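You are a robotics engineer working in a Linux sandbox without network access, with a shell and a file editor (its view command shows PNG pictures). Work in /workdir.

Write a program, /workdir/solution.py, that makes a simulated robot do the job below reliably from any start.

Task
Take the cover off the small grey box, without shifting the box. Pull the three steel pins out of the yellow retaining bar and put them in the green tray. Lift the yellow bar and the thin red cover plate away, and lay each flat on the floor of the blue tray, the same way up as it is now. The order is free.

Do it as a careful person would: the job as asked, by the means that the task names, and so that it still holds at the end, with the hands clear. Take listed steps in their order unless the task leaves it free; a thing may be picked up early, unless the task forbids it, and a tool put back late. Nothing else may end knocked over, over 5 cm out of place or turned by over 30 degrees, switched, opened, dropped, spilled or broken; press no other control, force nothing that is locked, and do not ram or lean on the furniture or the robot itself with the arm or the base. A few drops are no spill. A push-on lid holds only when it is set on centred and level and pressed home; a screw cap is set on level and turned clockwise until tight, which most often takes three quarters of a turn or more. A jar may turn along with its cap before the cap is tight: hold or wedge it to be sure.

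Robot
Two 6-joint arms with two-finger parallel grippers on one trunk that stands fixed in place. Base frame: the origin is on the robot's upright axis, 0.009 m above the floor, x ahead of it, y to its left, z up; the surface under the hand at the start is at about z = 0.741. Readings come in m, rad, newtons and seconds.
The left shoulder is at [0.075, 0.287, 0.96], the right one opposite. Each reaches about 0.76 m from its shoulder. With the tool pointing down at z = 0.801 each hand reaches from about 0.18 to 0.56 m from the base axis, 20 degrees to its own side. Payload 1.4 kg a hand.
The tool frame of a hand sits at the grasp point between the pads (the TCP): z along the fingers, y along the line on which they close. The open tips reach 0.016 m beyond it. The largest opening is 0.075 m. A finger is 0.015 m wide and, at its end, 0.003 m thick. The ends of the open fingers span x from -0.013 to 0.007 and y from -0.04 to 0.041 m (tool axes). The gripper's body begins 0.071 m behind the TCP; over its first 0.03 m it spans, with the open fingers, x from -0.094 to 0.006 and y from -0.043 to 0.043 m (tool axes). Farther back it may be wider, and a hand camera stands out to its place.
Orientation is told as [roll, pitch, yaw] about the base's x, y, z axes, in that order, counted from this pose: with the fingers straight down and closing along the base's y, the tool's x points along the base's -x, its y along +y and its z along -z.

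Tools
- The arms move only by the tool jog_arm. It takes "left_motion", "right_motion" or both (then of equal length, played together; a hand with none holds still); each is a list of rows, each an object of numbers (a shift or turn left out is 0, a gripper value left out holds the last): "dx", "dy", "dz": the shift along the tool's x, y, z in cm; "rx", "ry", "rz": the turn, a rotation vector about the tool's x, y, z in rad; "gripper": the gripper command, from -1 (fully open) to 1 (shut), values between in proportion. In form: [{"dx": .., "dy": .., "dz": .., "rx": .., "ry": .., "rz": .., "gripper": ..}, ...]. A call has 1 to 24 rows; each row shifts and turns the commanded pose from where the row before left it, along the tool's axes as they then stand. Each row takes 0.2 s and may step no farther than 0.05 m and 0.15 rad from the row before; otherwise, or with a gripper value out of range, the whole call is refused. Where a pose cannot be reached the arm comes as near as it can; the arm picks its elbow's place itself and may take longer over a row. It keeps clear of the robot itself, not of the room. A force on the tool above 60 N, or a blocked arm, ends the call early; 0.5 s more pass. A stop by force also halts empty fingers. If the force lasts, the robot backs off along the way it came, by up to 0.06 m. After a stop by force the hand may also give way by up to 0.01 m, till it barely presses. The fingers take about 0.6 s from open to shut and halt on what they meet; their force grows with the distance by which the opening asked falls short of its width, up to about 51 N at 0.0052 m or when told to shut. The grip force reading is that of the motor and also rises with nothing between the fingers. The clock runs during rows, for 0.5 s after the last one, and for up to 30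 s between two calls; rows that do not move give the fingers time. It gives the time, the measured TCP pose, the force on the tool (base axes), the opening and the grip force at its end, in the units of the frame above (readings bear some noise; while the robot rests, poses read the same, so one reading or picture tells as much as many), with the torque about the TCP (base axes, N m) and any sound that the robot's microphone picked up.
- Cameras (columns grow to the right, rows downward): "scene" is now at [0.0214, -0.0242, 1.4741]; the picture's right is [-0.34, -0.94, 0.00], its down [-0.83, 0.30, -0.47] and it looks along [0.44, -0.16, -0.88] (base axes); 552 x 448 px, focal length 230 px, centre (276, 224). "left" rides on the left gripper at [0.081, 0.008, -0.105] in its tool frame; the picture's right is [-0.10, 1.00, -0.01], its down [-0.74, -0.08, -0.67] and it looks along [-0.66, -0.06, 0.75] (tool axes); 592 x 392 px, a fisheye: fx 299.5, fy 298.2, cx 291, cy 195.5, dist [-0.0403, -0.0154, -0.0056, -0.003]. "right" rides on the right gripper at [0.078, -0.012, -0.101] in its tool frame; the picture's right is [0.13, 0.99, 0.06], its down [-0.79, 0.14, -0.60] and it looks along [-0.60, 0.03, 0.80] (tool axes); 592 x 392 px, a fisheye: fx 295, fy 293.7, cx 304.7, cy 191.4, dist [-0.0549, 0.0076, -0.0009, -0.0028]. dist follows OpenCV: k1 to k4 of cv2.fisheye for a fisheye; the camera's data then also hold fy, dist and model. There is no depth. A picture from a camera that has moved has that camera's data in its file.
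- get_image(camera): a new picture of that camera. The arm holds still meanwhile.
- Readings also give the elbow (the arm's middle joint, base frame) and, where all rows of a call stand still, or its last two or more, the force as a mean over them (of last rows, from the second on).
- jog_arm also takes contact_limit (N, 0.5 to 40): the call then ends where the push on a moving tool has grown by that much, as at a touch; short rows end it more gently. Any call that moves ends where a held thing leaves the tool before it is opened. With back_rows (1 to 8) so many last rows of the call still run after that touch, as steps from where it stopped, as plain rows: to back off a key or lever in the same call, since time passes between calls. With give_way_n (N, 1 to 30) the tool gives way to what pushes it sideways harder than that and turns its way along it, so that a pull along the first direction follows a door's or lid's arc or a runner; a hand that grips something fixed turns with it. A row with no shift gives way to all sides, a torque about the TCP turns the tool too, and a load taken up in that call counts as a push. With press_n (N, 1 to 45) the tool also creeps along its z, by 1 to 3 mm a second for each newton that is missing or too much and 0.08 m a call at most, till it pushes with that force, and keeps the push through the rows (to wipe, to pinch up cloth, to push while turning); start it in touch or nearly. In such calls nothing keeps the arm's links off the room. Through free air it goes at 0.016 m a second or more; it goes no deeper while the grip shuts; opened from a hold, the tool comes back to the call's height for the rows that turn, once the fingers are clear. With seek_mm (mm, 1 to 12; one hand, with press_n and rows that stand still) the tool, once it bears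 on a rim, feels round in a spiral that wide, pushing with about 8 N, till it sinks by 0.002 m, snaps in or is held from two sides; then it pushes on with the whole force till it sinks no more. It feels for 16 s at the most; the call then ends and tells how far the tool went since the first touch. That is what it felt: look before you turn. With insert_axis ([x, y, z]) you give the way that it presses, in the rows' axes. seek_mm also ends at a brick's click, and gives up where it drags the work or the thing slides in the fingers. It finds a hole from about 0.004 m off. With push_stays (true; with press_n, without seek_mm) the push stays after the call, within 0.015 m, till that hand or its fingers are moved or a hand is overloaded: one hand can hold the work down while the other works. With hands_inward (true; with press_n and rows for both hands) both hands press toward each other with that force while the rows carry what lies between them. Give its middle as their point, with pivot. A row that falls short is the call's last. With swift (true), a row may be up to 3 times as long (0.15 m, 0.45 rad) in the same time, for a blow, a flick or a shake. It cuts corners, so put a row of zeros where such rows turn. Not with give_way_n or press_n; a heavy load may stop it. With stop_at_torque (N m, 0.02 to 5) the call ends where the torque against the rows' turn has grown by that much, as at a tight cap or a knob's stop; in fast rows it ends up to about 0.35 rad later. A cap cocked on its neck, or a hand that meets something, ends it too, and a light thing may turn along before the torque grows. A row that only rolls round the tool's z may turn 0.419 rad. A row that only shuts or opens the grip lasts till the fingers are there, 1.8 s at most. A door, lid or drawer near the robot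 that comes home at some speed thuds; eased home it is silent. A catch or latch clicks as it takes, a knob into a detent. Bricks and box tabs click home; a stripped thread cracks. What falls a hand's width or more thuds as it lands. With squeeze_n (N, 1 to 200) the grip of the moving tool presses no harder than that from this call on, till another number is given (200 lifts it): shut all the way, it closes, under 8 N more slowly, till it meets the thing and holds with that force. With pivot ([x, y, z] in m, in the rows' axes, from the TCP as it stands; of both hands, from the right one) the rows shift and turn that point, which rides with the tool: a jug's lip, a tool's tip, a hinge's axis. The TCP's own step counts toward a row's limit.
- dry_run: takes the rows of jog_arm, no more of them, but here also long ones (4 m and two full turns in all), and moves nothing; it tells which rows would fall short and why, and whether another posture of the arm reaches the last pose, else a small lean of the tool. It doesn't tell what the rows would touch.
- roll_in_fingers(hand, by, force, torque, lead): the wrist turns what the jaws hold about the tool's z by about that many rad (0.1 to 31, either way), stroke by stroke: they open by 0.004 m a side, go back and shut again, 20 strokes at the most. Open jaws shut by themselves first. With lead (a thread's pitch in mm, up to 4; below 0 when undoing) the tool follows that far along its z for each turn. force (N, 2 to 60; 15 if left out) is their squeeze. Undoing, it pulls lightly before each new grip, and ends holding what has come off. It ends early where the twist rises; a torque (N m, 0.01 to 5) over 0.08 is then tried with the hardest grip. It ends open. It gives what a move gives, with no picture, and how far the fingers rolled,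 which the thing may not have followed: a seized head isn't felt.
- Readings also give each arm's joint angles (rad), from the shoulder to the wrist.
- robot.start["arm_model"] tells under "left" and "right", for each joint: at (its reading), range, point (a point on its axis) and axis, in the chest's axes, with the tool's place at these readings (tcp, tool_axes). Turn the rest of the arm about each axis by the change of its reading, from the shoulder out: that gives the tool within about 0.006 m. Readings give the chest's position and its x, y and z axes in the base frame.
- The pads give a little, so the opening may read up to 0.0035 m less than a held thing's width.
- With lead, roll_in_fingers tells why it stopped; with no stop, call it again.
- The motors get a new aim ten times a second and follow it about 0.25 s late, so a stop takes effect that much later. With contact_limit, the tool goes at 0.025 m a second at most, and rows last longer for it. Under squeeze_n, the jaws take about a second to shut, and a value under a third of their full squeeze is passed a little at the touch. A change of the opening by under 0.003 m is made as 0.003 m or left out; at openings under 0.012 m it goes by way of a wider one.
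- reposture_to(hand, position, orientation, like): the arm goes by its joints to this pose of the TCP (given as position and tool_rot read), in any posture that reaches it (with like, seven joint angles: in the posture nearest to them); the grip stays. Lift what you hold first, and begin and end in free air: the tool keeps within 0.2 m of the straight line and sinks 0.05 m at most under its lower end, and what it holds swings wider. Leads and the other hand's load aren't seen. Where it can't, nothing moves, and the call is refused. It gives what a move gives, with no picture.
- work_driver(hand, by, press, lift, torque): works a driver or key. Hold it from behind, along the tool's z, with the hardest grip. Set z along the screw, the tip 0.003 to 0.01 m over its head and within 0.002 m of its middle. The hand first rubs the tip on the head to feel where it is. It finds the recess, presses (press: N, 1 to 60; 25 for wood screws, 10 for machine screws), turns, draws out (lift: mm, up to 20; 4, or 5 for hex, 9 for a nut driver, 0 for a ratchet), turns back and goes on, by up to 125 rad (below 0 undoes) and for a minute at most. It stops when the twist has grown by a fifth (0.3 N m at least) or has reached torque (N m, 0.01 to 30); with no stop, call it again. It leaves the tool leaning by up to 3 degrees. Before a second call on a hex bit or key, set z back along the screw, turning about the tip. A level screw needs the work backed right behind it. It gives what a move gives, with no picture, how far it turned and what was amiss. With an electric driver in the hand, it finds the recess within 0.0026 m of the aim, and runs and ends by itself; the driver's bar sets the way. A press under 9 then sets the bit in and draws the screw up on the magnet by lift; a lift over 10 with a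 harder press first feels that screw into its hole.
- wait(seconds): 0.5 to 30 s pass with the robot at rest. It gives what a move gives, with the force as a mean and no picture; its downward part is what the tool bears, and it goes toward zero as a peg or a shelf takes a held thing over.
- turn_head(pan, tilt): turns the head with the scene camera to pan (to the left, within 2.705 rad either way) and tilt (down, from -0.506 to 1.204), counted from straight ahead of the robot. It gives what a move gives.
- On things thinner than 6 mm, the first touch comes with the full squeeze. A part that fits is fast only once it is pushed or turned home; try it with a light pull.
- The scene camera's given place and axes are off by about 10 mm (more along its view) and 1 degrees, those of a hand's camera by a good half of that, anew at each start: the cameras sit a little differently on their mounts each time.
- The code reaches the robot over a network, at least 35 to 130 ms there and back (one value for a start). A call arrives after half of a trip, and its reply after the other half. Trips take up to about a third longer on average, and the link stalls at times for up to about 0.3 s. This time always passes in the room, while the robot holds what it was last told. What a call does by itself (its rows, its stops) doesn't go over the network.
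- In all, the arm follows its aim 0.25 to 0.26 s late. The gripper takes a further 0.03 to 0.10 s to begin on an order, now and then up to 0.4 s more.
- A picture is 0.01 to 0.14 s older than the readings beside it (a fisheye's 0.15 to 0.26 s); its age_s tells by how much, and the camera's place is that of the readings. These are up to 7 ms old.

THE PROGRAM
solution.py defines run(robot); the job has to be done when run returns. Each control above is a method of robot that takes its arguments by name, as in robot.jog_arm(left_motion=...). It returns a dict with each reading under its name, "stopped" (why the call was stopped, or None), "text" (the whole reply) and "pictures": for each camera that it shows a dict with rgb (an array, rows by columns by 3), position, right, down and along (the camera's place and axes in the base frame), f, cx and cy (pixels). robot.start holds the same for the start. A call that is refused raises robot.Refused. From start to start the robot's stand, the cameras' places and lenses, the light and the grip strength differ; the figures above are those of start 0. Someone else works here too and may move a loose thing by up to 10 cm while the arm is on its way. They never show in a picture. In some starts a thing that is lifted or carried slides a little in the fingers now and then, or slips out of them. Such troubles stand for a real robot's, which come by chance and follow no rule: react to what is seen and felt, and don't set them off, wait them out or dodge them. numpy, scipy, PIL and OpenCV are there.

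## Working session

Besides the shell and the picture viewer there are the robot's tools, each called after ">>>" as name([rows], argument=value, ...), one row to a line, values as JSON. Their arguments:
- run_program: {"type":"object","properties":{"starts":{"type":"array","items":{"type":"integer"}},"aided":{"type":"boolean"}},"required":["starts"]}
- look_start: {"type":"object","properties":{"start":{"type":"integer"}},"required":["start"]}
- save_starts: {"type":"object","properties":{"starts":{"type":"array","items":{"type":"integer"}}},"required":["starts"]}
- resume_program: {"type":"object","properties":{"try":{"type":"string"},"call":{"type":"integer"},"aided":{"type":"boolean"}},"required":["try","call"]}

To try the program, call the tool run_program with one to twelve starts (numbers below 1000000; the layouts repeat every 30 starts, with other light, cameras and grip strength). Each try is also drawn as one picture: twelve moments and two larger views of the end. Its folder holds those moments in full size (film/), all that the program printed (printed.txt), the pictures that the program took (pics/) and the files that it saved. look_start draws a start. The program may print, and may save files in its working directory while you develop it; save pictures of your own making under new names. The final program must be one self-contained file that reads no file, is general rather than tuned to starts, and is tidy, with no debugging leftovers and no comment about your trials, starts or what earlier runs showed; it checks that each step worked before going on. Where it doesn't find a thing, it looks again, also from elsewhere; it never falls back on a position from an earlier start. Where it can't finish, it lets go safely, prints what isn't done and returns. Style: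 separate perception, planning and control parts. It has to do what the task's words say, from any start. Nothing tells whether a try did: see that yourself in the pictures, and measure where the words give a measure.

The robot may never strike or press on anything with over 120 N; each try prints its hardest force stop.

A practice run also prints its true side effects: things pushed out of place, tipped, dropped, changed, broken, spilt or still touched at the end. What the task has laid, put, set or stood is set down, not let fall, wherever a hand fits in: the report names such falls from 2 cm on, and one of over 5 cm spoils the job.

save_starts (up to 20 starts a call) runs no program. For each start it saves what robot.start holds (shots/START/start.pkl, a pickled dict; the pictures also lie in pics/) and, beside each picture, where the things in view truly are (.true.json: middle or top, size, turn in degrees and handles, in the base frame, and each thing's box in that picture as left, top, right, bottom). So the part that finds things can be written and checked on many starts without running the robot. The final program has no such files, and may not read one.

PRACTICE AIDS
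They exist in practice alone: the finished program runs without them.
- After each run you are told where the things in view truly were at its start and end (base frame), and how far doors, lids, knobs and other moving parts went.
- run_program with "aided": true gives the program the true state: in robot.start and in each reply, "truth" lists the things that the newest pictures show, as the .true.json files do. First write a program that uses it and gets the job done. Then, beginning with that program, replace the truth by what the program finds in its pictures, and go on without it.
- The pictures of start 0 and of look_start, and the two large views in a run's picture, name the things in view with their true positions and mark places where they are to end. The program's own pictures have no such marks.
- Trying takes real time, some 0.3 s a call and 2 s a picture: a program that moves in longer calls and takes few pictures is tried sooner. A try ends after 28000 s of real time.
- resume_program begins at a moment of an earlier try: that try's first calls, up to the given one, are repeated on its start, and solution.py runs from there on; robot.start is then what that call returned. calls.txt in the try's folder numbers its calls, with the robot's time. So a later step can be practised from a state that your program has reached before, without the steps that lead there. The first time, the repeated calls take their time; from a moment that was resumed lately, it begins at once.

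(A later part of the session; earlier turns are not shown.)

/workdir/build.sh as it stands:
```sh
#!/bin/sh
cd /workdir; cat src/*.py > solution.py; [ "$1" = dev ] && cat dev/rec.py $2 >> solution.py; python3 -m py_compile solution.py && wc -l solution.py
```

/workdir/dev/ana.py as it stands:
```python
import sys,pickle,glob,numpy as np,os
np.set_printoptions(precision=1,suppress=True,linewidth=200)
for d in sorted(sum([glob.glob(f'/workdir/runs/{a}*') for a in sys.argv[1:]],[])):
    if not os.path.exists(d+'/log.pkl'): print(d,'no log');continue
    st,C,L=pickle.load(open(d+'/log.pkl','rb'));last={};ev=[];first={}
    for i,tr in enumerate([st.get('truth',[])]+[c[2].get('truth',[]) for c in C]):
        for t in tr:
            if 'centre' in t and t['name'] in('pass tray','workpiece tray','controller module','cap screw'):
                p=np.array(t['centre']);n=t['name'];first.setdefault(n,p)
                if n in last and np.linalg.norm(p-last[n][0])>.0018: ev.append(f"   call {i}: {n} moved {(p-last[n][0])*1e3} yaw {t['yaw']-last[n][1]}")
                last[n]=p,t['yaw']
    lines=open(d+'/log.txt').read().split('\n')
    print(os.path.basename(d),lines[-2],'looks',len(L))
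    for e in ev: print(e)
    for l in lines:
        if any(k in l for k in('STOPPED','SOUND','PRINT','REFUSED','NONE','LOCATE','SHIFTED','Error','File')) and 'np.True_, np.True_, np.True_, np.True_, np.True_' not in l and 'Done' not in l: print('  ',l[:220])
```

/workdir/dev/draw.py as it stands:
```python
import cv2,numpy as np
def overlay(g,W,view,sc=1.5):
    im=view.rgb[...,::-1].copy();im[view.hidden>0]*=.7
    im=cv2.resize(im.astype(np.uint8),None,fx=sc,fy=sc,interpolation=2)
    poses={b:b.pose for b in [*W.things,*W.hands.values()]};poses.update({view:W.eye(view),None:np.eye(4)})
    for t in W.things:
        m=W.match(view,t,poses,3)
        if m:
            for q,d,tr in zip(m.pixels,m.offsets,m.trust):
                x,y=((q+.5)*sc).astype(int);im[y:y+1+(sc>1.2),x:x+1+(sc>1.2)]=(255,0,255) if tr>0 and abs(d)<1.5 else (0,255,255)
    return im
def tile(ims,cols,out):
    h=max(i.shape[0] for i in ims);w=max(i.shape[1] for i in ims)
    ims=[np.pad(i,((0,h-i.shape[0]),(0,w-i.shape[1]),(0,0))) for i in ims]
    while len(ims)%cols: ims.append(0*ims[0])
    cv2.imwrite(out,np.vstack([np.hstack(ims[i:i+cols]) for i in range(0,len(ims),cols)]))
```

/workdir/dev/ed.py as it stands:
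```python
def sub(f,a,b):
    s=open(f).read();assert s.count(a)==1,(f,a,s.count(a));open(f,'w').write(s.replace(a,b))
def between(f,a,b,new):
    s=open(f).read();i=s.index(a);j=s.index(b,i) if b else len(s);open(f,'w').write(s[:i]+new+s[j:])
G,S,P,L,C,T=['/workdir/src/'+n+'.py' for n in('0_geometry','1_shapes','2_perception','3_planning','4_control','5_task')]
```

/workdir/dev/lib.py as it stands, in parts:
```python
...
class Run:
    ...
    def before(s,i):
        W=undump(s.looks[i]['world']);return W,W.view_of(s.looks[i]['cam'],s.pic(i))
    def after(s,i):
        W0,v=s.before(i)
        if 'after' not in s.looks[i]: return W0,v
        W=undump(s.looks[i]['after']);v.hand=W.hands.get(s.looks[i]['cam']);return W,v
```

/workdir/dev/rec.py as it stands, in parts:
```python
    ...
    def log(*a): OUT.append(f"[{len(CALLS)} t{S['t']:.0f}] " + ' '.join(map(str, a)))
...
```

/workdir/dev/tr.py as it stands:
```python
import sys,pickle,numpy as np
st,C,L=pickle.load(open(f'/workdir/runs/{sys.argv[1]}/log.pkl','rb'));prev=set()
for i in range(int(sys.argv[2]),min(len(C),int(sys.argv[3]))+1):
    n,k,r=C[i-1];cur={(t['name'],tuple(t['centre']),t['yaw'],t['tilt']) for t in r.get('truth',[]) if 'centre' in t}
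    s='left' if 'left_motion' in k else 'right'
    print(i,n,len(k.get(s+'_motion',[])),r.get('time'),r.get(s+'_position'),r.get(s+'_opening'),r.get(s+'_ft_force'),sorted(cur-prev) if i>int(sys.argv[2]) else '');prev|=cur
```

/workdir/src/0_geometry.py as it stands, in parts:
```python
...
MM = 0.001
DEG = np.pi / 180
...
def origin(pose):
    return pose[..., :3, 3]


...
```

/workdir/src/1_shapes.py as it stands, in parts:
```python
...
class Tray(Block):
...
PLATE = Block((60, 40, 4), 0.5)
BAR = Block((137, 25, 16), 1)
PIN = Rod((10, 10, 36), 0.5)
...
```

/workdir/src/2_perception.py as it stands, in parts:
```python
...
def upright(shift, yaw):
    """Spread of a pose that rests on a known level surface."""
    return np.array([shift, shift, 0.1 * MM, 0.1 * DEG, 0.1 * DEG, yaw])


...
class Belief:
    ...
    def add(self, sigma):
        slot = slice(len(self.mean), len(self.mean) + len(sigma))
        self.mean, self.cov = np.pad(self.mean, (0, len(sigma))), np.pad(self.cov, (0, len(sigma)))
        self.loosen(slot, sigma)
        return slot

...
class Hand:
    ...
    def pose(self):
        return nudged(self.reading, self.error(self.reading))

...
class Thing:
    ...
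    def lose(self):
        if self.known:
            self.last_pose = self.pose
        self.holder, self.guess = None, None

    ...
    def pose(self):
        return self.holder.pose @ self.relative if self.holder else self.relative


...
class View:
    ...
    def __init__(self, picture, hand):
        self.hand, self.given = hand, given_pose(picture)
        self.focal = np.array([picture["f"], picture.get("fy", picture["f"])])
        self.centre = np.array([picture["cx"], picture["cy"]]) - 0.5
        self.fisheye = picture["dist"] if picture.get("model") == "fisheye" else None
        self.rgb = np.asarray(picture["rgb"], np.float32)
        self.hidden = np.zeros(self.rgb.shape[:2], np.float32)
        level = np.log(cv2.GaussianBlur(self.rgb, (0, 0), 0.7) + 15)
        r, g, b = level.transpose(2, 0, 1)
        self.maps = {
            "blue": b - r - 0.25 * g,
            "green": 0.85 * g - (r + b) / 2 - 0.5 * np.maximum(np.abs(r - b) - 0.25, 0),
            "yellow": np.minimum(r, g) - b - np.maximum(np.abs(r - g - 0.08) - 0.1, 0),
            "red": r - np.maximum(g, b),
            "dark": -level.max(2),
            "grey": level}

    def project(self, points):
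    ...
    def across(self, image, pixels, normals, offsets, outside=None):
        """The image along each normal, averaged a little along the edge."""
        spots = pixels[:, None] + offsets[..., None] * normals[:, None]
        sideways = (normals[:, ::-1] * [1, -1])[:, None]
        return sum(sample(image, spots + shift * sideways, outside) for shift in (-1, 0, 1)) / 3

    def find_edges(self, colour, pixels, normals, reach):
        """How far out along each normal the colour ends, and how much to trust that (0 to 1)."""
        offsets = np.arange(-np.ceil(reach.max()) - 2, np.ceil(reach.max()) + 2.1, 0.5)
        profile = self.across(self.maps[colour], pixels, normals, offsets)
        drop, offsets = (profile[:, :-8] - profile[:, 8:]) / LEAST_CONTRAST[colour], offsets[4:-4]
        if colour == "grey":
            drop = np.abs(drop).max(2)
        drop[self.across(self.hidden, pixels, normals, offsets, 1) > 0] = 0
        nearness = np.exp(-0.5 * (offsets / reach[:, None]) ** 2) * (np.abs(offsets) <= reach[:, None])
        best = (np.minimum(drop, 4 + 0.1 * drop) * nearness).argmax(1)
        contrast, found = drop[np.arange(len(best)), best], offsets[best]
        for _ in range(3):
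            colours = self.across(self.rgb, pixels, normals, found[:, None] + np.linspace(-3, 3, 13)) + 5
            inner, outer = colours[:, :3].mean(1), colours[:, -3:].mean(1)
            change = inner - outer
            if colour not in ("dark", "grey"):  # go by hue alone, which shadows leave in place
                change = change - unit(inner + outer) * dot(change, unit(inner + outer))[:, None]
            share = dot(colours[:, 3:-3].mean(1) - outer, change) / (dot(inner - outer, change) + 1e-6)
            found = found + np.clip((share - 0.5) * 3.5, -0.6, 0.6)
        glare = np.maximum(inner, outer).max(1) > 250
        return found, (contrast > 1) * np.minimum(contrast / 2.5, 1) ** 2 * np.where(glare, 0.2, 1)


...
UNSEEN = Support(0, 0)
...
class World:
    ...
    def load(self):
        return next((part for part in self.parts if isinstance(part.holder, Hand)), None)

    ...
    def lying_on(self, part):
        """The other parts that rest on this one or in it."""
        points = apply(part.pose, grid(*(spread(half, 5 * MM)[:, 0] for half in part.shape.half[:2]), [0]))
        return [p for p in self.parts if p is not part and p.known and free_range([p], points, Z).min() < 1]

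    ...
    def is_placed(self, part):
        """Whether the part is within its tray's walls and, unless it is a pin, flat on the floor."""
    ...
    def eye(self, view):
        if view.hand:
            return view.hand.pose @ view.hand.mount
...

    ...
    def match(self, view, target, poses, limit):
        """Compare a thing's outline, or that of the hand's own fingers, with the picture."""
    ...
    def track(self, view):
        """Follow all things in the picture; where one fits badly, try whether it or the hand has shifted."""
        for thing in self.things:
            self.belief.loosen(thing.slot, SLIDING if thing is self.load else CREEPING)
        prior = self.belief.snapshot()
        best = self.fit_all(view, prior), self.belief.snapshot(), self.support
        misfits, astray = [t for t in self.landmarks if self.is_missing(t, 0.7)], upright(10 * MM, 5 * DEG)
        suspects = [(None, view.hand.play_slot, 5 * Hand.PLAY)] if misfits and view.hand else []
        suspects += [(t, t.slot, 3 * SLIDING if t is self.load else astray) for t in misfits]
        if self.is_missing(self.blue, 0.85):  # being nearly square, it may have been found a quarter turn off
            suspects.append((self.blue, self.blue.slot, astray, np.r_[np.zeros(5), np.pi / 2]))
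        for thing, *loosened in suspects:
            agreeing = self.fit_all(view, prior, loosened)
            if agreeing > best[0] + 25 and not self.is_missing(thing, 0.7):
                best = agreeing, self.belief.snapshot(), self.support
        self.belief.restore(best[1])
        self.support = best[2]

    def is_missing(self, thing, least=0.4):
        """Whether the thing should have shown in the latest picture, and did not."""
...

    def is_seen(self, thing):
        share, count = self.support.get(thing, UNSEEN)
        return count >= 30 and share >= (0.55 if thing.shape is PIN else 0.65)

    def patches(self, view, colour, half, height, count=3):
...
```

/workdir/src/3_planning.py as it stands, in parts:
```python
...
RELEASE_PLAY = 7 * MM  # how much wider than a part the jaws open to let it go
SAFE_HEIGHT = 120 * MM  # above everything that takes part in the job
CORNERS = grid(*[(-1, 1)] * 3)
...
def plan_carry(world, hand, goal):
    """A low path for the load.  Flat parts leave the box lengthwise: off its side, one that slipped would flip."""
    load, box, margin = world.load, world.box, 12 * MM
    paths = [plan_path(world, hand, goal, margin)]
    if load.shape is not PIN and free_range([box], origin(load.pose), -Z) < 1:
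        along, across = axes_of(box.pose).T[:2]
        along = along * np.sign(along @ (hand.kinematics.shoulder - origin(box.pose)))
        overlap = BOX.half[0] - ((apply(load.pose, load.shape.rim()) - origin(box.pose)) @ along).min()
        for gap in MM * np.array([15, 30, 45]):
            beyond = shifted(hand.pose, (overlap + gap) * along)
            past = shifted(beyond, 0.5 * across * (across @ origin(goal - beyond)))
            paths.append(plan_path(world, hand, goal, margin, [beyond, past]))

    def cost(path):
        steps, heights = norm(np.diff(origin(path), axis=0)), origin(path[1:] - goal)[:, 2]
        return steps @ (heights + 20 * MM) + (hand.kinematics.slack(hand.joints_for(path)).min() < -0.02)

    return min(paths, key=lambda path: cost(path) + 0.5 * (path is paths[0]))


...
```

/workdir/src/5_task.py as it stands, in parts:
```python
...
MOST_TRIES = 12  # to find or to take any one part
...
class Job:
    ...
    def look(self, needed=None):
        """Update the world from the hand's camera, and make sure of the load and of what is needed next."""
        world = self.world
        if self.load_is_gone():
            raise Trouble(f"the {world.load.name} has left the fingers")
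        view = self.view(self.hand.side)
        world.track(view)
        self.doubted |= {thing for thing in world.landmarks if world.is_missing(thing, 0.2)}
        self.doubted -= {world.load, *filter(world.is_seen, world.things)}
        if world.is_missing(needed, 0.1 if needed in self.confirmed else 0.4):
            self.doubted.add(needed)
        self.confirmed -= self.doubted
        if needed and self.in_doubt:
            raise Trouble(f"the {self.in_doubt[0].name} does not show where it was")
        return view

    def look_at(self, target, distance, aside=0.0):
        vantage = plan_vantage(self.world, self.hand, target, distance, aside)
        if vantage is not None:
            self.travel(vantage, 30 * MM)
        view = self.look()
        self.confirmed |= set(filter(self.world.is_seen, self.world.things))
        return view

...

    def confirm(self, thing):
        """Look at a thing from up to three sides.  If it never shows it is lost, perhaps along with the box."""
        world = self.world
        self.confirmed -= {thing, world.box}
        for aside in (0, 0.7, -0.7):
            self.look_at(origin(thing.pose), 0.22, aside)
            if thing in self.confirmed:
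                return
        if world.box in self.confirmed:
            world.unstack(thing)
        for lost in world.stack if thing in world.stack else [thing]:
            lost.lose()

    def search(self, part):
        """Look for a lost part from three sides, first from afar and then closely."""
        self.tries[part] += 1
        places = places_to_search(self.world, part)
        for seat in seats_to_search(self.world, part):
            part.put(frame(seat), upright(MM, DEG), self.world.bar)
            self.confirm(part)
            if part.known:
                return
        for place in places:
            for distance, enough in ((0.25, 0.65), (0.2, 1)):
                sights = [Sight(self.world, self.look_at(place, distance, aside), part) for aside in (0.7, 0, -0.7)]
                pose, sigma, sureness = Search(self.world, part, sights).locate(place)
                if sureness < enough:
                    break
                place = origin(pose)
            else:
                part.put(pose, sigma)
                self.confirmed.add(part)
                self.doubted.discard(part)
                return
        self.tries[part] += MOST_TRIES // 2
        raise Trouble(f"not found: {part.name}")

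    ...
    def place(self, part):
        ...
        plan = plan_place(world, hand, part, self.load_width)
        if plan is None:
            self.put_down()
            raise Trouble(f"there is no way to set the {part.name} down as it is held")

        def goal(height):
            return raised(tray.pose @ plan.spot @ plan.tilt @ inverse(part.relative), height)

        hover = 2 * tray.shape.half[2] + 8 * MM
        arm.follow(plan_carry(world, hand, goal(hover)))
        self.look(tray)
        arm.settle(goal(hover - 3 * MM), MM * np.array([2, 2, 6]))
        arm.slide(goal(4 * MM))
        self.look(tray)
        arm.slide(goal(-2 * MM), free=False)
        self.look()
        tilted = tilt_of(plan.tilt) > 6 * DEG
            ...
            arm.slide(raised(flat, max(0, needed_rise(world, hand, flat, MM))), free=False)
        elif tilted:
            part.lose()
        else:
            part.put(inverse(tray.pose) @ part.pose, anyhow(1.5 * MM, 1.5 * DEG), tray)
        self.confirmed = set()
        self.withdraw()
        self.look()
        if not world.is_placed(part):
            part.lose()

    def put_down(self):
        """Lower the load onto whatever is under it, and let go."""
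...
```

View /workdir/v/a.png

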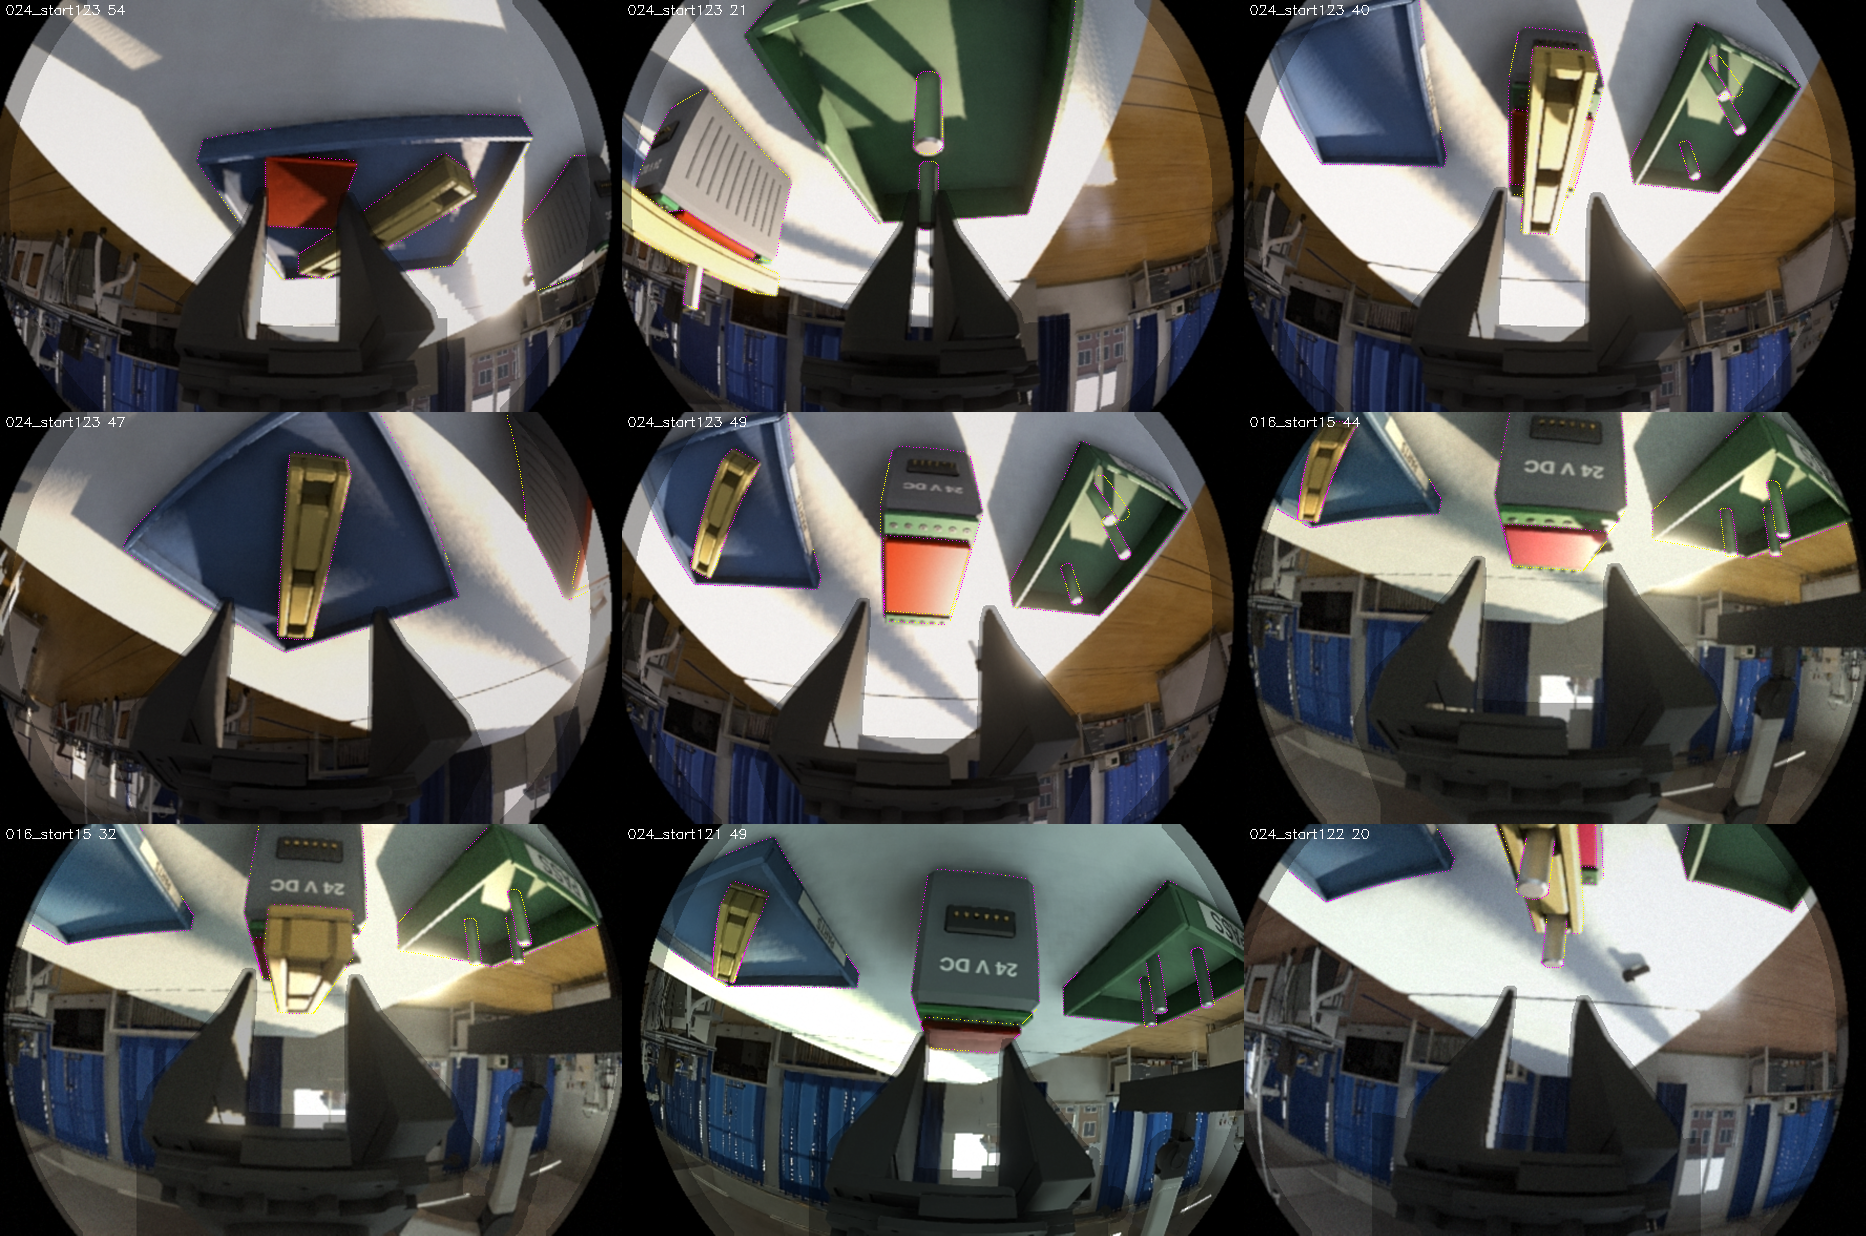

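```bash
cd /workdir && cat > dev/glare.py <<'E'
import sys; sys.path.insert(0,'/workdir/dev')
from lib import *
import lib
np.set_printoptions(precision=2)
def variant(v,k):
    rgb=cv2.GaussianBlur(v.rgb,(0,0),0.7)
    level=np.log(rgb+15)+k*(rgb/255)**2
    r,g,b=level.transpose(2,0,1)
    v.maps['yellow']=np.minimum(r, g) - b - np.maximum(np.abs(r - g - 0.08) - 0.1, 0)
    v.maps['red']=r-np.maximum(g,b)
K=(0,0.5,1,2)
D={}
for d in sys.argv[1:]:
    R=Run(d)
    for j,l in enumerate(R.looks):
        if 'after' not in l: continue
        W,v=R.after(j)
        poses={b:b.pose for b in [*W.things,*W.hands.values()]};poses.update({v:W.eye(v),None:np.eye(4)})
        o={}
        for k in K:
            variant(v,k)
            for t in (W.bar,W.plate):
                if t.known and (m:=W.match(v,t,poses,3)) and len(m.trust)>=30:
                    o.setdefault(t.name+(' cov' if t is W.plate and W.lying_on(t) else ''),[]).append(np.mean((m.trust>0)&(np.abs(m.offsets)<1.5)))
        for n,x in o.items(): D.setdefault((d,n),[]).append(x)
for k,v in D.items(): print(*k,len(v),'min',np.min(v,0),'p20',np.percentile(v,20,0),'mean',np.mean(v,0))
E
OMP_NUM_THREADS=1 python3 dev/glare.py 024_start122 024_start123 016_start15 022_start72 021_start51 021_start52
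```

```text
024_start122 yellow bar 55 min [0.42 0.46 0.54 0.61] p20 [0.62 0.68 0.73 0.77] mean [0.79 0.82 0.84 0.86]
024_start122 red plate cov 35 min [0.15 0.18 0.5  0.5 ] p20 [0.55 0.59 0.67 0.69] mean [0.78 0.81 0.83 0.85]
024_start122 red plate 13 min [0.6  0.63 0.66 0.68] p20 [0.61 0.67 0.68 0.7 ] mean [0.82 0.85 0.86 0.87]
024_start123 yellow bar 52 min [0.36 0.45 0.5  0.54] p20 [0.64 0.72 0.74 0.78] mean [0.8  0.84 0.86 0.87]
024_start123 red plate cov 33 min [0.16 0.16 0.19 0.32] p20 [0.7  0.7  0.66 0.64] mean [0.87 0.87 0.87 0.87]
024_start123 red plate 10 min [0.52 0.52 0.53 0.53] p20 [0.69 0.73 0.75 0.77] mean [0.86 0.86 0.87 0.88]
016_start15 yellow bar 52 min [0.29 0.5  0.52 0.52] p20 [0.76 0.78 0.81 0.8 ] mean [0.87 0.89 0.9  0.9 ]
016_start15 red plate cov 26 min [0.39 0.46 0.5  0.52] p20 [0.89 0.89 0.89 0.91] mean [0.88 0.89 0.91 0.93]
016_start15 red plate 16 min [0.48 0.48 0.48 0.48] p20 [0.5  0.54 0.54 0.52] mean [0.76 0.78 0.78 0.79]
022_start72 yellow bar 69 min [0.56 0.56 0.56 0.58] p20 [0.97 0.97 0.97 0.97] mean [0.96 0.97 0.97 0.97]
022_start72 red plate cov 31 min [0.63 0.67 0.67 0.67] p20 [0.86 0.86 0.86 0.9 ] mean [0.94 0.94 0.94 0.95]
022_start72 red plate 20 min [0.18 0.24 0.26 0.29] p20 [0.56 0.58 0.58 0.59] mean [0.75 0.76 0.77 0.79]
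021_start51 yellow bar 40 min [0.51 0.53 0.53 0.54] p20 [0.92 0.94 0.95 0.95] mean [0.95 0.95 0.95 0.96]
021_start51 red plate cov 25 min [0.59 0.59 0.62 0.74] p20 [1. 1. 1. 1.] mean [0.97 0.97 0.98 0.98]
021_start51 red plate 11 min [0.99 0.99 0.99 0.99] p20 [1. 1. 1. 1.] mean [1. 1. 1. 1.]
021_start52 yellow bar 44 min [0.59 0.61 0.66 0.66] p20 [0.98 0.98 0.98 0.99] mean [0.97 0.98 0.98 0.98]
021_start52 red plate cov 30 min [0.83 0.83 0.83 0.83] p20 [0.97 1.   1.   1.  ] mean [0.98 0.98 0.98 0.98]
021_start52 red plate 10 min [1. 1. 1. 1.] p20 [1. 1. 1. 1.] mean [1. 1. 1. 1.]
```

```bash
cd /workdir && cat dev/cases.py; echo ------; cat dev/e4.py | head -40; echo ------; cat dev/e3.py | head -40; ls shots | wc -l; ls shots/0
```

```text
import sys; sys.path.insert(0,'/workdir/dev')
from lib import *
import re
NAMES={'pin':'dowel pin','yel':'dowel pin holder','red':'blank plate'}
def cases(pat,kind):
    for d in sorted(glob.glob(f'/workdir/runs/{pat}')):
        R=Run(d);L=open(d+'/log.txt').read().split('\n')
        for i,l in enumerate(L):
            if 'DROP '+kind in l:
                ids=[int(re.search(r'look (\d+)',x).group(1)) for x in L[i+2:i+5]]
                S=[R.after(j) for j in ids];W=S[-1][0]
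                near=np.array(list(map(float,l.split('[')[-1][:-1].split())))*MM*[1,1,0]
                b=[t for k in R.looks[:ids[-1]+1] for t in k['truth'] if t['name']=='controller module'][-1]
                off=origin(W.box.pose)-b['centre']
                T={tuple(t['centre']):t for c in R.calls[R.looks[ids[0]]['call']-4:R.looks[ids[-1]]['call']+(14 if kind=='pin' else 99)] for t in c[2].get('truth',[]) if t['name']==NAMES[kind]}
                T=[dict(t,centre=t['centre']+off) for t in T.values()]
                name=l.split('DROP ')[1].split(' 0.')[0]
                yield os.path.basename(d),ids,W,[(v,w.eye(v)) for w,v in S],[p for p in W.parts if p.name==name][0],near,T
------
class Arm2(Arm):
    def init(s): s.x=np.array([np.zeros(6),np.array([3,15,6,6,6,4.5])/1e3]).T;s.P=np.tile(np.diag([.012,.003])**2,(6,1,1));s.LOG=[]
    def rest(s):
        for _ in range(4):
            b=s.hand.reading;s.note(s.robot.wait(seconds=.5))
            if norm(origin(b)-origin(s.hand.reading))<.5*MM: break
    def drive(s,path,free=True,relax=0,taut=True,dither=False):
        here=s.kinematics.solve(s.hand.reading);last,way,aims=here,np.zeros(6),[];bias,band=s.x.T
        for q in path:
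            mv=np.abs(q-last)>4e-4;last,way=np.where(mv,q,last),np.where(mv,np.sign(q-last),way);aims.append(q+bias+way*band)
        if taut: aims=[here+bias+.7*(aims[0]-path[0]-bias)]+aims
        if relax: aims+=[aims[-1]]*relax+[path[-1]+bias]
        rows=[]
        for aim in s.kinematics.forward(np.array(aims))[0]:
            for pose in line(s.command,aim,.045,.14):
                rows.append(dict(zip(s.ROW_KEYS,(difference(inverse(s.command)@pose,np.eye(4))*anyhow(100,1)).tolist())));s.command=pose
        s.jog(rows);s.rest();e=path[-1]-s.kinematics.solve(s.hand.reading);s.LOG.append((here,path[-1],way,e,s.x.copy(),len(path),relax))
        if free:
            s.P[:,0,0]+=(.0007+.008*norm(path[-1]-here))**2
            H=np.stack([np.abs(way),way],1);PH=times(s.P,H);K=PH/(dot(H,PH)+.004**2)[:,None];s.x+=K*e[:,None];s.P-=K[:,:,None]*PH[:,None]
    def fine(s,goal,**kw):
        W=np.diag(anyhow(1,.1));y=axes_of(goal)[:,1];W[3:,3:]-=.06*np.outer(y,y);W[:3,:3]=np.diag([.5,.5,1]);subsets=grid(*[(0,1)]*6)[1:]
        error=W@difference(goal,s.hand.pose);here=s.kinematics.solve(s.hand.reading);effect=W@s.kinematics.jacobian(here)*subsets[:,None];back=effect.swapaxes(1,2)
        steps=times(np.linalg.inv(back@effect+1e-4*np.eye(6)),back@error);scatter=np.square(effect*np.array([1,3,2,2,1.5,1])/1e3).sum((1,2))
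        s.drive([here+steps[np.argmin(norm(error-times(effect,steps))**2+.3*scatter)]],**kw)
def run(robot):
    import pickle
    job=Job(robot);OUT=[];rng=np.random.default_rng(0)
    job.arm=job.arms['left'];job.park()
    h=job.world.hands['right'];A=Arm2(robot,h);A.init();K=h.kinematics
    for i in range(20):
        g=frame(np.array([.49,-.02,.16])+rng.uniform(-1,1,3)*.02,hand_axes(.8,.5));m=i%4
        A.drive(K.solve(line(h.pose,raised(g,.015),.02)));A.drive(K.solve(line(h.pose,g,.005)));o=[difference(h.pose,g)];off=np.zeros(6)
        for k in range(5):
            if m<2: A.fine(g,relax=3*m)
            else:
                if k: off-=.7*o[-1]
                a=nudged(g,off);up=raised(a,.012);A.drive(K.solve(np.concatenate([line(h.pose,up,.007),[up,up],line(up,a,[.0041,.00151][m-2])])),free=False)
            o.append(difference(h.pose,g))
        p=h.pose;A.open([.04,.06][i%2]);o.append(difference(h.pose,p));OUT.append((m,np.array(o)))
------
BAND=np.array([3.0,15,9,7.5,7,4.5])*1e-3
class Arm:
    def __init__(s,robot,side):
        s.r=robot;s.side=side;s.k=Kinematics(robot.start,side);s.read(robot.start);s.cmd=s.k.tool.copy();s.lag=np.array([-BAND,BAND]);s.log=[]
    def read(s,d):
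        s.d=d;s.pose=frame(np.array(d[s.side+'_position'])-TABLE_GUESS,Rotation.from_euler('xyz',d[s.side+'_tool_rot']).as_matrix()@TOOL_DOWN);s.q=s.k.solve(s.pose)
    def send(s,poses,**kw):
        rows=[]
        for p in poses:
            c=difference(inverse(s.cmd)@p,np.eye(4))*[100,100,100,1,1,1];rows.append(dict(zip(('dx','dy','dz','rx','ry','rz'),c.tolist())));s.cmd=p
        for i in range(0,len(rows),24): s.read(s.r.jog_arm(**{s.side+'_motion':rows[i:i+24]},**kw))
    def follow(s,Q,hold=2,relax=True):
        q0=s.q;prev=s.q;lag=s.lag.mean(0);dirn=np.zeros(6);C=[]
        for q in Q:
            mv=np.abs(q-prev)>4e-4;dirn=np.where(mv,np.sign(q-prev),dirn);prev=np.where(mv,q,prev)
            lag=np.where(dirn>0,s.lag[1],np.where(dirn<0,s.lag[0],lag));C.append(q+lag)
        C+=[C[-1]]*hold
        if relax: C+=[Q[-1]+s.lag.mean(0)]
        s.send(s.k.forward(np.array(C))[0])
        e=Q[-1]-s.q;s.log.append((q0,Q[-1],lag,s.q,len(Q),hold,relax,s.lag.copy(),np.array(s.d[s.side+'_joint angles'])))
        for k,sg in enumerate((-1,1)): s.lag[k]+=np.where(dirn==sg,.5*np.clip(e,-.008,.008),0)
    def go(s,goal,step=.02,**kw): s.follow(s.k.solve(line(s.pose,goal,step)),**kw)
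    def fine(s,goal,**kw):
        W=np.array([1,1,1,.1,.1,.1]);J=s.k.jacobian(s.q)*W[:,None];e=difference(goal,s.pose)*W;best=None
        for m in grid(*[(0,1)]*6):
            Jm=J*m;dq=np.linalg.solve(Jm.T@Jm+1e-4*np.eye(6),Jm.T@e)
            c=((e-Jm@dq)**2).sum()+((Jm*(.1*BAND+.0003))**2).sum()
            if m.any() and (best is None or c<best[0]): best=c,dq
        s.follow((s.q+best[1])[None],**kw)
def run(robot):
    import pickle
    np.set_printoptions(precision=1,suppress=True,linewidth=200);rng=np.random.default_rng(0)
    L,A=Arm(robot,'left'),Arm(robot,'right');L.go(frame([.25,.38,.23],TOOL_DOWN))
    for i in range(24):
        g=frame(np.array([.5,-.02,.17])+rng.uniform(-1,1,3)*.02,hand_axes(.8,.6));kw=dict(hold=[2,1,0][i%3],relax=i%3<2)
        A.go(raised(g,.025),**kw);A.go(g,.006,**kw);o=[difference(A.pose,g)[:3]*1000]
        for k in range(4): A.fine(g,**kw);o.append(difference(A.pose,g)[:3]*1000)
        p=A.pose;A.read(robot.jog_arm(right_motion=[{'gripper':[.5,-.5][i%2]}]+[{'dx':0}]*4))
        print(i%3,*o,difference(A.pose,g)[3:]*1000,'drift',difference(A.pose,p)[:3]*1000)
    pickle.dump(A.log,open('log.pkl','wb'))
50
pics
start.pkl
```

```bash
cd /workdir && python3 - <<'E'
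import sys; sys.path.insert(0,'dev')
from ed import *
sub(P,'''            "dark": -level.max(2),
''','''            "dark": -level.max(2),
            "pale": (self.rgb.min(2) / 255) ** 2,
''')
sub(P,'''            drop = np.abs(drop).max(2)
''','''            drop = np.abs(drop).max(2)
        elif colour in ("yellow", "red"):  # glare leaves only a tint of these
            drop *= 1 + 3 * self.across(self.maps["pale"], pixels, normals, offsets)
''')
sub(P,'''    def is_seen(self, thing):
        share, count = self.support.get(thing, UNSEEN)
        return count >= 30 and share >= (0.55 if thing.shape is PIN else 0.65)
''','''    def clarity(self, thing):
        """How clearly the thing showed in the latest picture (1 is enough)."""
        share, count = self.support.get(thing, UNSEEN)
        return (count >= 30) * share / (0.55 if thing.shape is PIN else 0.65)

    @property
    def seen(self):
        return {thing for thing in self.things if self.clarity(thing) >= 1}
''')
sub(T,'''{thing for thing in world.landmarks if world.is_missing(thing, 0.2)}''','''{thing for thing in world.landmarks if world.is_missing(thing, 0.2)} - self.confirmed''')
sub(T,'''{world.load, *filter(world.is_seen, world.things)}''','''{world.load, *world.seen}''')
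sub(T,'''set(filter(self.world.is_seen, self.world.things))''','''self.world.seen''')
sub(T,'''        world = self.world
        self.confirmed -= {thing, world.box}
        for aside in (0, 0.7, -0.7):
            self.look_at(origin(thing.pose), 0.22, aside)
            if thing in self.confirmed:
                return
''','''        world, clarity = self.world, 0
        self.confirmed -= {thing, world.box}
        for aside in (0, 0.7, -0.7):
            self.look_at(origin(thing.pose), 0.22, aside)
            clarity += world.clarity(thing)
            if thing in world.seen or clarity > 2.3:  # clearly from one side, or fairly from all
                self.accept(thing)
                return
''')
sub(T,'''    def confirm(self, thing):''','''    def accept(self, thing):
        self.confirmed.add(thing)
        self.doubted.discard(thing)

    def confirm(self, thing):''')
sub(T,'''                self.confirmed.add(part)
                self.doubted.discard(part)
''','''                self.accept(part)
''')
sub(T,'''        if not world.is_placed(part):
            part.lose()

''','''        for other in world.parts:
            if other is not part and not other.known:  # it may have been hidden by this part
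                self.tries[other] = min(self.tries[other], MOST_TRIES // 2)
        if not world.is_placed(part):
            part.lose()

''')
E
grep -n "is_seen" src/*.py; cat > dev/retrack.py <<'E'
import sys; sys.path.insert(0,'/workdir/dev')
from lib import *
for a in sys.argv[1:]:
    d,ii=a.split(':');R=Run(d)
    for i in ii.split(','):
        W,v=R.before(int(i));t0=time.time();W.track(v)
        print(d,i,round(time.time()-t0,1),{t.name:(round(float(s.share),2),s.count) for t,s in W.support.items()}, np.degrees(np.arctan2(*W.blue.pose[1::-1,0])).round())
E
OMP_NUM_THREADS=1 python3 dev/retrack.py 024_start121:3,4,5,6 024_start122:7,18 024_start123:47,54; grep "look [2-6] " runs/024_start121/log.txt
```

```text
024_start121 3 0.7 {'green tray': (1.0, 112), 'blue tray': (1.0, 94), 'grey box': (1.0, 62), 'red plate': (1.0, 27), 'yellow bar': (1.0, 96), 'pin 1': (0.85, 39), 'pin 2': (0.91, 34), 'pin 3': (0.82, 39)} 87.0
024_start121 4 0.7 {'blue tray': (1.0, 156), 'grey box': (1.0, 39), 'red plate': (1.0, 35), 'yellow bar': (0.98, 103), 'pin 1': (0.96, 114), 'pin 2': (0.94, 71), 'pin 3': (0.93, 100)} 87.0
024_start121 5 0.7 {'green tray': (1.0, 79), 'blue tray': (1.0, 87), 'grey box': (1.0, 93), 'red plate': (1.0, 37), 'yellow bar': (1.0, 125), 'pin 1': (0.84, 49), 'pin 2': (0.89, 47), 'pin 3': (0.78, 50)} 87.0
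024_start121 6 1.1 {'green tray': (1.0, 63), 'blue tray': (1.0, 127), 'grey box': (0.99, 71), 'red plate': (1.0, 32), 'yellow bar': (1.0, 108), 'pin 1': (0.87, 55), 'pin 2': (0.79, 39), 'pin 3': (0.91, 22)} 87.0
024_start122 7 0.2 {'green tray': (1.0, 118), 'blue tray': (0.97, 158), 'grey box': (0.98, 108), 'red plate': (0.64, 33), 'yellow bar': (0.76, 68), 'pin 1': (0.86, 66), 'pin 2': (0.72, 36), 'pin 3': (0.58, 48)} 49.0
024_start122 18 1.0 {'green tray': (0.72, 170), 'blue tray': (0.31, 26), 'grey box': (0.93, 110), 'red plate': (0.95, 39), 'yellow bar': (0.95, 116), 'pin 1': (0.9, 89), 'pin 2': (0.83, 18), 'pin 3': (0.56, 50)} 49.0
024_start123 47 0.7 {'blue tray': (0.96, 174), 'grey box': (0.52, 88), 'red plate': (0.15, 26), 'yellow bar': (0.88, 160)} 40.0
024_start123 54 1.2 {'blue tray': (0.39, 164), 'grey box': (0.69, 85), 'red plate': (1.0, 60), 'yellow bar': (0.91, 120)} 40.0
[8 t14] look 2 ['work', 'step', 'survey']  | gre:1.00/45 blu:0.69/45 gre:1.00/21 red:1.00/10 yel:0.86/28 pin1:0.60/10 pin2:0.80/10 pin3:0.90/10
[12 t23] look 3 ['calibrate', 'look_at', 'look']  | gre:1.00/112 blu:0.50/92 gre:1.00/62 red:1.00/27 yel:1.00/96 pin1:0.82/39 pin2:0.91/34 pin3:0.82/39
[15 t28] look 4 ['calibrate', 'look_at', 'look']  | gre:- blu:0.70/149 gre:0.87/38 red:1.00/35 yel:0.98/103 pin1:0.96/114 pin2:0.90/71 pin3:0.94/100
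[18 t33] look 5 ['calibrate', 'look_at', 'look']  | gre:1.00/79 blu:0.54/84 gre:1.00/93 red:1.00/37 yel:1.00/125 pin1:0.84/49 pin2:0.89/47 pin3:0.80/50
[23 t44] look 6 ['pick', 'approach', 'look'] MISSING blue tray | gre:1.00/63 blu:0.34/126 gre:0.99/70 red:1.00/32 yel:1.00/108 pin1:0.87/55 pin2:0.82/39 pin3:0.91/22
```

```bash
cd /workdir && awk -F'[][ ]' '$2>=78 && $2<=125' runs/024_start123/log.txt | cut -c1-230; OMP_NUM_THREADS=1 python3 dev/tr.py 024_start123 84 112 | cut -c1-250 | grep -v ' wait '; OMP_NUM_THREADS=1 python3 dev/ana.py 024
```

```text
[82 t134] SHIFTED hand 466 505
[82 t134] SHIFTED ['yellow bar'] 466 508
[82 t134] look 21 ['step', 'place', 'look']  | gre:0.99/169 blu:1.00/1 gre:0.50/126 red:1.00/46 yel:0.40/112 pin1:0.79/127 pin2:0.91/45 pin3:0.84/50
[85 t137] SHIFTED ['yellow bar'] 448 496
[85 t137] look 22 ['step', 'place', 'look'] MISSING yellow bar | gre:0.98/170 blu:- gre:0.43/123 red:0.94/47 yel:0.37/108 pin1:0.88/133 pin2:0.88/26 pin3:0.88/50
[90 t145] look 23 ['step', 'place', 'look']  | gre:1.00/173 blu:1.00/2 gre:0.69/116 red:0.95/42 yel:0.61/119 pin1:0.92/110 pin2:0.89/83 pin3:0.83/48
[90 t145] plan_pick pin 3 right cost 1.46 w 10/30 lean 0/0 head 130/100 grip [-0.  -1.9 17. ] spot [-48.  -24.    9.5] yaw -30 tilt 0 q3 1.02/1.40 cpu 0.2
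[96 t159] look 24 ['pick', 'approach', 'look']  | gre:0.99/73 blu:0.84/80 gre:0.81/91 red:0.97/38 yel:1.00/141 pin1:0.83/46 pin2:- pin3:0.96/55
[99 t163] look 25 ['pick', 'approach', 'look']  | gre:0.99/68 blu:0.82/80 gre:0.80/101 red:1.00/41 yel:0.88/137 pin1:0.83/46 pin2:- pin3:0.73/60
[104 t169] look 26 ['pick', 'approach', 'look']  | gre:1.00/52 blu:0.81/81 gre:0.75/103 red:1.00/42 yel:0.88/138 pin1:0.83/46 pin2:- pin3:0.80/60
[105 t172] shut [(0.0088, 31.9)]
[106 t172] look 27 ['take', 'pick', 'look']  | gre:1.00/84 blu:0.80/81 gre:0.73/101 red:1.00/41 yel:0.85/144 pin1:- pin2:0.44/16 pin3:1.00/3
[109 t176] look 28 ['take', 'pick', 'look']  | gre:1.00/85 blu:0.81/81 gre:0.78/91 red:1.00/38 yel:1.00/144 pin1:- pin2:0.60/30 pin3:0.92/25
[109 t176] plan_place pin 3 right cost 0.94 w 10/10 lean 1/1 head 130/130 grip [-0.1 -2.7 20.2] spot [-48.  -24.    9.5] yaw 0 tilt 0 q3 0.95/1.53 cpu 0.0
[112 t182] look 29 ['step', 'place', 'look'] MISSING grey box | gre:0.71/156 blu:- gre:0.22/64 red:1.00/54 yel:0.78/69 pin1:0.62/69 pin2:0.52/69 pin3:0.40/25
[115 t186] look 30 ['step', 'place', 'look'] MISSING grey box | gre:0.82/157 blu:- gre:0.10/68 red:1.00/65 yel:0.78/64 pin1:0.77/66 pin2:0.53/75 pin3:0.69/26
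[118 t190] look 31 ['step', 'place', 'look'] MISSING grey box | gre:0.83/157 blu:- gre:0.10/68 red:0.98/65 yel:0.78/65 pin1:0.73/62 pin2:0.75/75 pin3:0.65/26
[123 t197] look 32 ['step', 'place', 'look'] MISSING grey box | gre:0.86/176 blu:- gre:0.10/67 red:1.00/56 yel:0.75/67 pin1:0.79/72 pin2:0.51/69 pin3:0.54/83
85 get_image 0 None None None None []
86 jog_arm 2 139.4 [0.4329, 0.0358, 0.783] 0.017 [2.7, 1.7, 0.2] [('dowel pin', (0.438, 0.039, 0.766), -140.0, 0)]
87 jog_arm 12 142.5 [0.4326, 0.0347, 0.8123] 0.017 [-5.2, -5.3, -0.8] []
89 jog_arm 2 145.3 [0.4326, 0.0343, 0.8125] 0.075 [1.3, 0.0, -1.1] []
90 get_image 0 None None None None []
91 jog_arm 2 149.9 [0.4326, 0.0346, 0.8128] 0.0298 [1.1, -0.6, -0.3] []
92 jog_arm 24 155.3 [0.4939, -0.0759, 0.8714] 0.0298 [-5.3, -2.0, -0.8] []
93 jog_arm 4 156.7 [0.4927, -0.0746, 0.8716] 0.0298 [-7.6, -5.3, -2.3] []
96 get_image 0 None None None None []
97 jog_arm 11 161.8 [0.4909, -0.0779, 0.8488] 0.0298 [-9.6, -4.7, -0.7] []
99 get_image 0 None None None None []
100 jog_arm 6 164.8 [0.4932, -0.0767, 0.8492] 0.0298 [-1.8, 0.2, -1.0] []
102 jog_arm 6 167.7 [0.4922, -0.0772, 0.8455] 0.0298 [1.2, 1.4, 0.4] []
104 get_image 0 None None None None []
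105 jog_arm 3 171.7 [0.4924, -0.0776, 0.848] 0.0088 [-3.1, -1.2, -0.4] [('dowel pin', (0.489, -0.074, 0.832), -139.0, 0)]
106 get_image 0 None None None None []
107 jog_arm 10 174.5 [0.493, -0.0775, 0.8692] 0.0088 [-8.2, -4.8, -1.7] [('dowel pin', (0.49, -0.073, 0.853), -139.0, 0)]
109 get_image 0 None None None None []
110 jog_arm 21 180.8 [0.3855, -0.0292, 0.8185] 0.0086 [-5.0, -6.1, -0.6] [('blank plate', (0.489, -0.074, 0.806), -139.0, 0), ('dowel pin', (0.385, -0.027, 0.788), -141.0, 1), ('dowel pin', (0.436, 0.041, 0.766), -142.0, 0), ('pass tray', (0.402, 0.0
112 get_image 0 None None None None [('dowel pin', (0.385, 0.013, 0.766), -141.0, 0)]
024_start121 [223 t363] cpu 23.659592268 looks 58
   [29 t52] SHIFTED ['blue tray'] 326 371
   [31 t56] SHIFTED ['blue tray'] 330 376
   [37 t68] PRINT Trouble: the blue tray does not show where it was
024_start122 [234 t386] cpu 30.735243595 looks 59
   [27 t46] PRINT Trouble: the red plate does not show where it was
   [68 t109] SHIFTED hand 495 521
   [93 t156] SHIFTED hand 382 426
   [93 t156] SHIFTED ['yellow bar'] 382 426
   [119 t198] SHIFTED ['yellow bar'] 556 584
   [217 t355] SHIFTED hand 193 317
   [217 t355] SHIFTED ['blue tray'] 193 369
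024_start123 [221 t363] cpu 33.839920779 looks 60
   call 110: pass tray moved [-3.  3.  0.] yaw -2.0
   [82 t134] SHIFTED hand 466 505
   [82 t134] SHIFTED ['yellow bar'] 466 508
   [85 t137] SHIFTED ['yellow bar'] 448 496
   [132 t213] LOCATE pin 3 [389.1 -22.2  22.1] yaw 93 tilt 0 sure 2.1 cpu 1.5 []
   [142 t234] LOCATE pin 3 [379.  -20.7  22.1] yaw -155 tilt 0 sure 1.8 cpu 1.4 []
024_start128 [249 t409] cpu 27.232456287 looks 64
   [176 t286] STOPPED stopped in row 11 (right hand): the held thing left the tool; the commanded pose is now the measured one
   [177 t287] PRINT Trouble: stopped in row 11 (right hand): the held thing left the tool; the commanded pose is now the measured one
   [192 t312] LOCATE red plate [ 439.8 -173.3   -0.1] yaw -40 tilt 9 sure 3.6 cpu 2.1 [([0.436, -0.168, 0.747], 140.0, 180)]
   [201 t332] LOCATE red plate [ 438.5 -173.7    2. ] yaw 139 tilt 0 sure 3.3 cpu 2.2 [([0.436, -0.168, 0.747], 140.0, 180)]
   [249 t409] PRINT Not checked: the plate slipped out on the way, and its two faces look alike.
```

```bash
cd /workdir && python3 - <<'E'
import sys; sys.path.insert(0,'dev')
from ed import *
sub(P,'''        misfits, astray = [t for t in self.landmarks if self.is_missing(t, 0.7)], upright(10 * MM, 5 * DEG)
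''','''        least = 0.9 if self.is_missing(self.box) else 0.7  # a shifted thing can drag the whole fit along
        misfits, astray = [t for t in self.landmarks if self.is_missing(t, least)], upright(10 * MM, 5 * DEG)
''')
sub(L,'''SAFE_HEIGHT = 120''','''CLEARANCE = {PIN: 20 * MM, BAR: 12 * MM, PLATE: 12 * MM}  # under a carried part, which may sag in the fingers
SAFE_HEIGHT = 120''')
sub(L,"world.load, world.box, 12 * MM","world.load, world.box, CLEARANCE[world.load.shape]")
sub(T,"hover = 2 * tray.shape.half[2] + 8 * MM","hover = 2 * tray.shape.half[2] - Tray.FLOOR + CLEARANCE[part.shape]")
E
OMP_NUM_THREADS=1 python3 dev/retrack.py 024_start123:21,22,29; ./build.sh dev
```

```text
024_start123 21 0.5 {'green tray': (0.99, 169), 'blue tray': (1.0, 1), 'grey box': (0.56, 127), 'red plate': (0.96, 46), 'yellow bar': (0.51, 112), 'pin 1': (0.82, 127), 'pin 2': (0.91, 45), 'pin 3': (0.82, 50)} 40.0
024_start123 22 0.8 {'green tray': (0.98, 170), 'grey box': (0.45, 123), 'red plate': (0.96, 47), 'yellow bar': (0.4, 108), 'pin 1': (0.88, 133), 'pin 2': (0.88, 26), 'pin 3': (0.88, 50)} 40.0
024_start123 29 1.1 {'green tray': (0.84, 155), 'grey box': (0.22, 65), 'red plate': (1.0, 54), 'yellow bar': (0.9, 71), 'pin 1': (0.75, 69), 'pin 2': (0.62, 69), 'pin 3': (0.4, 25)} 40.0
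1851 solution.py
```

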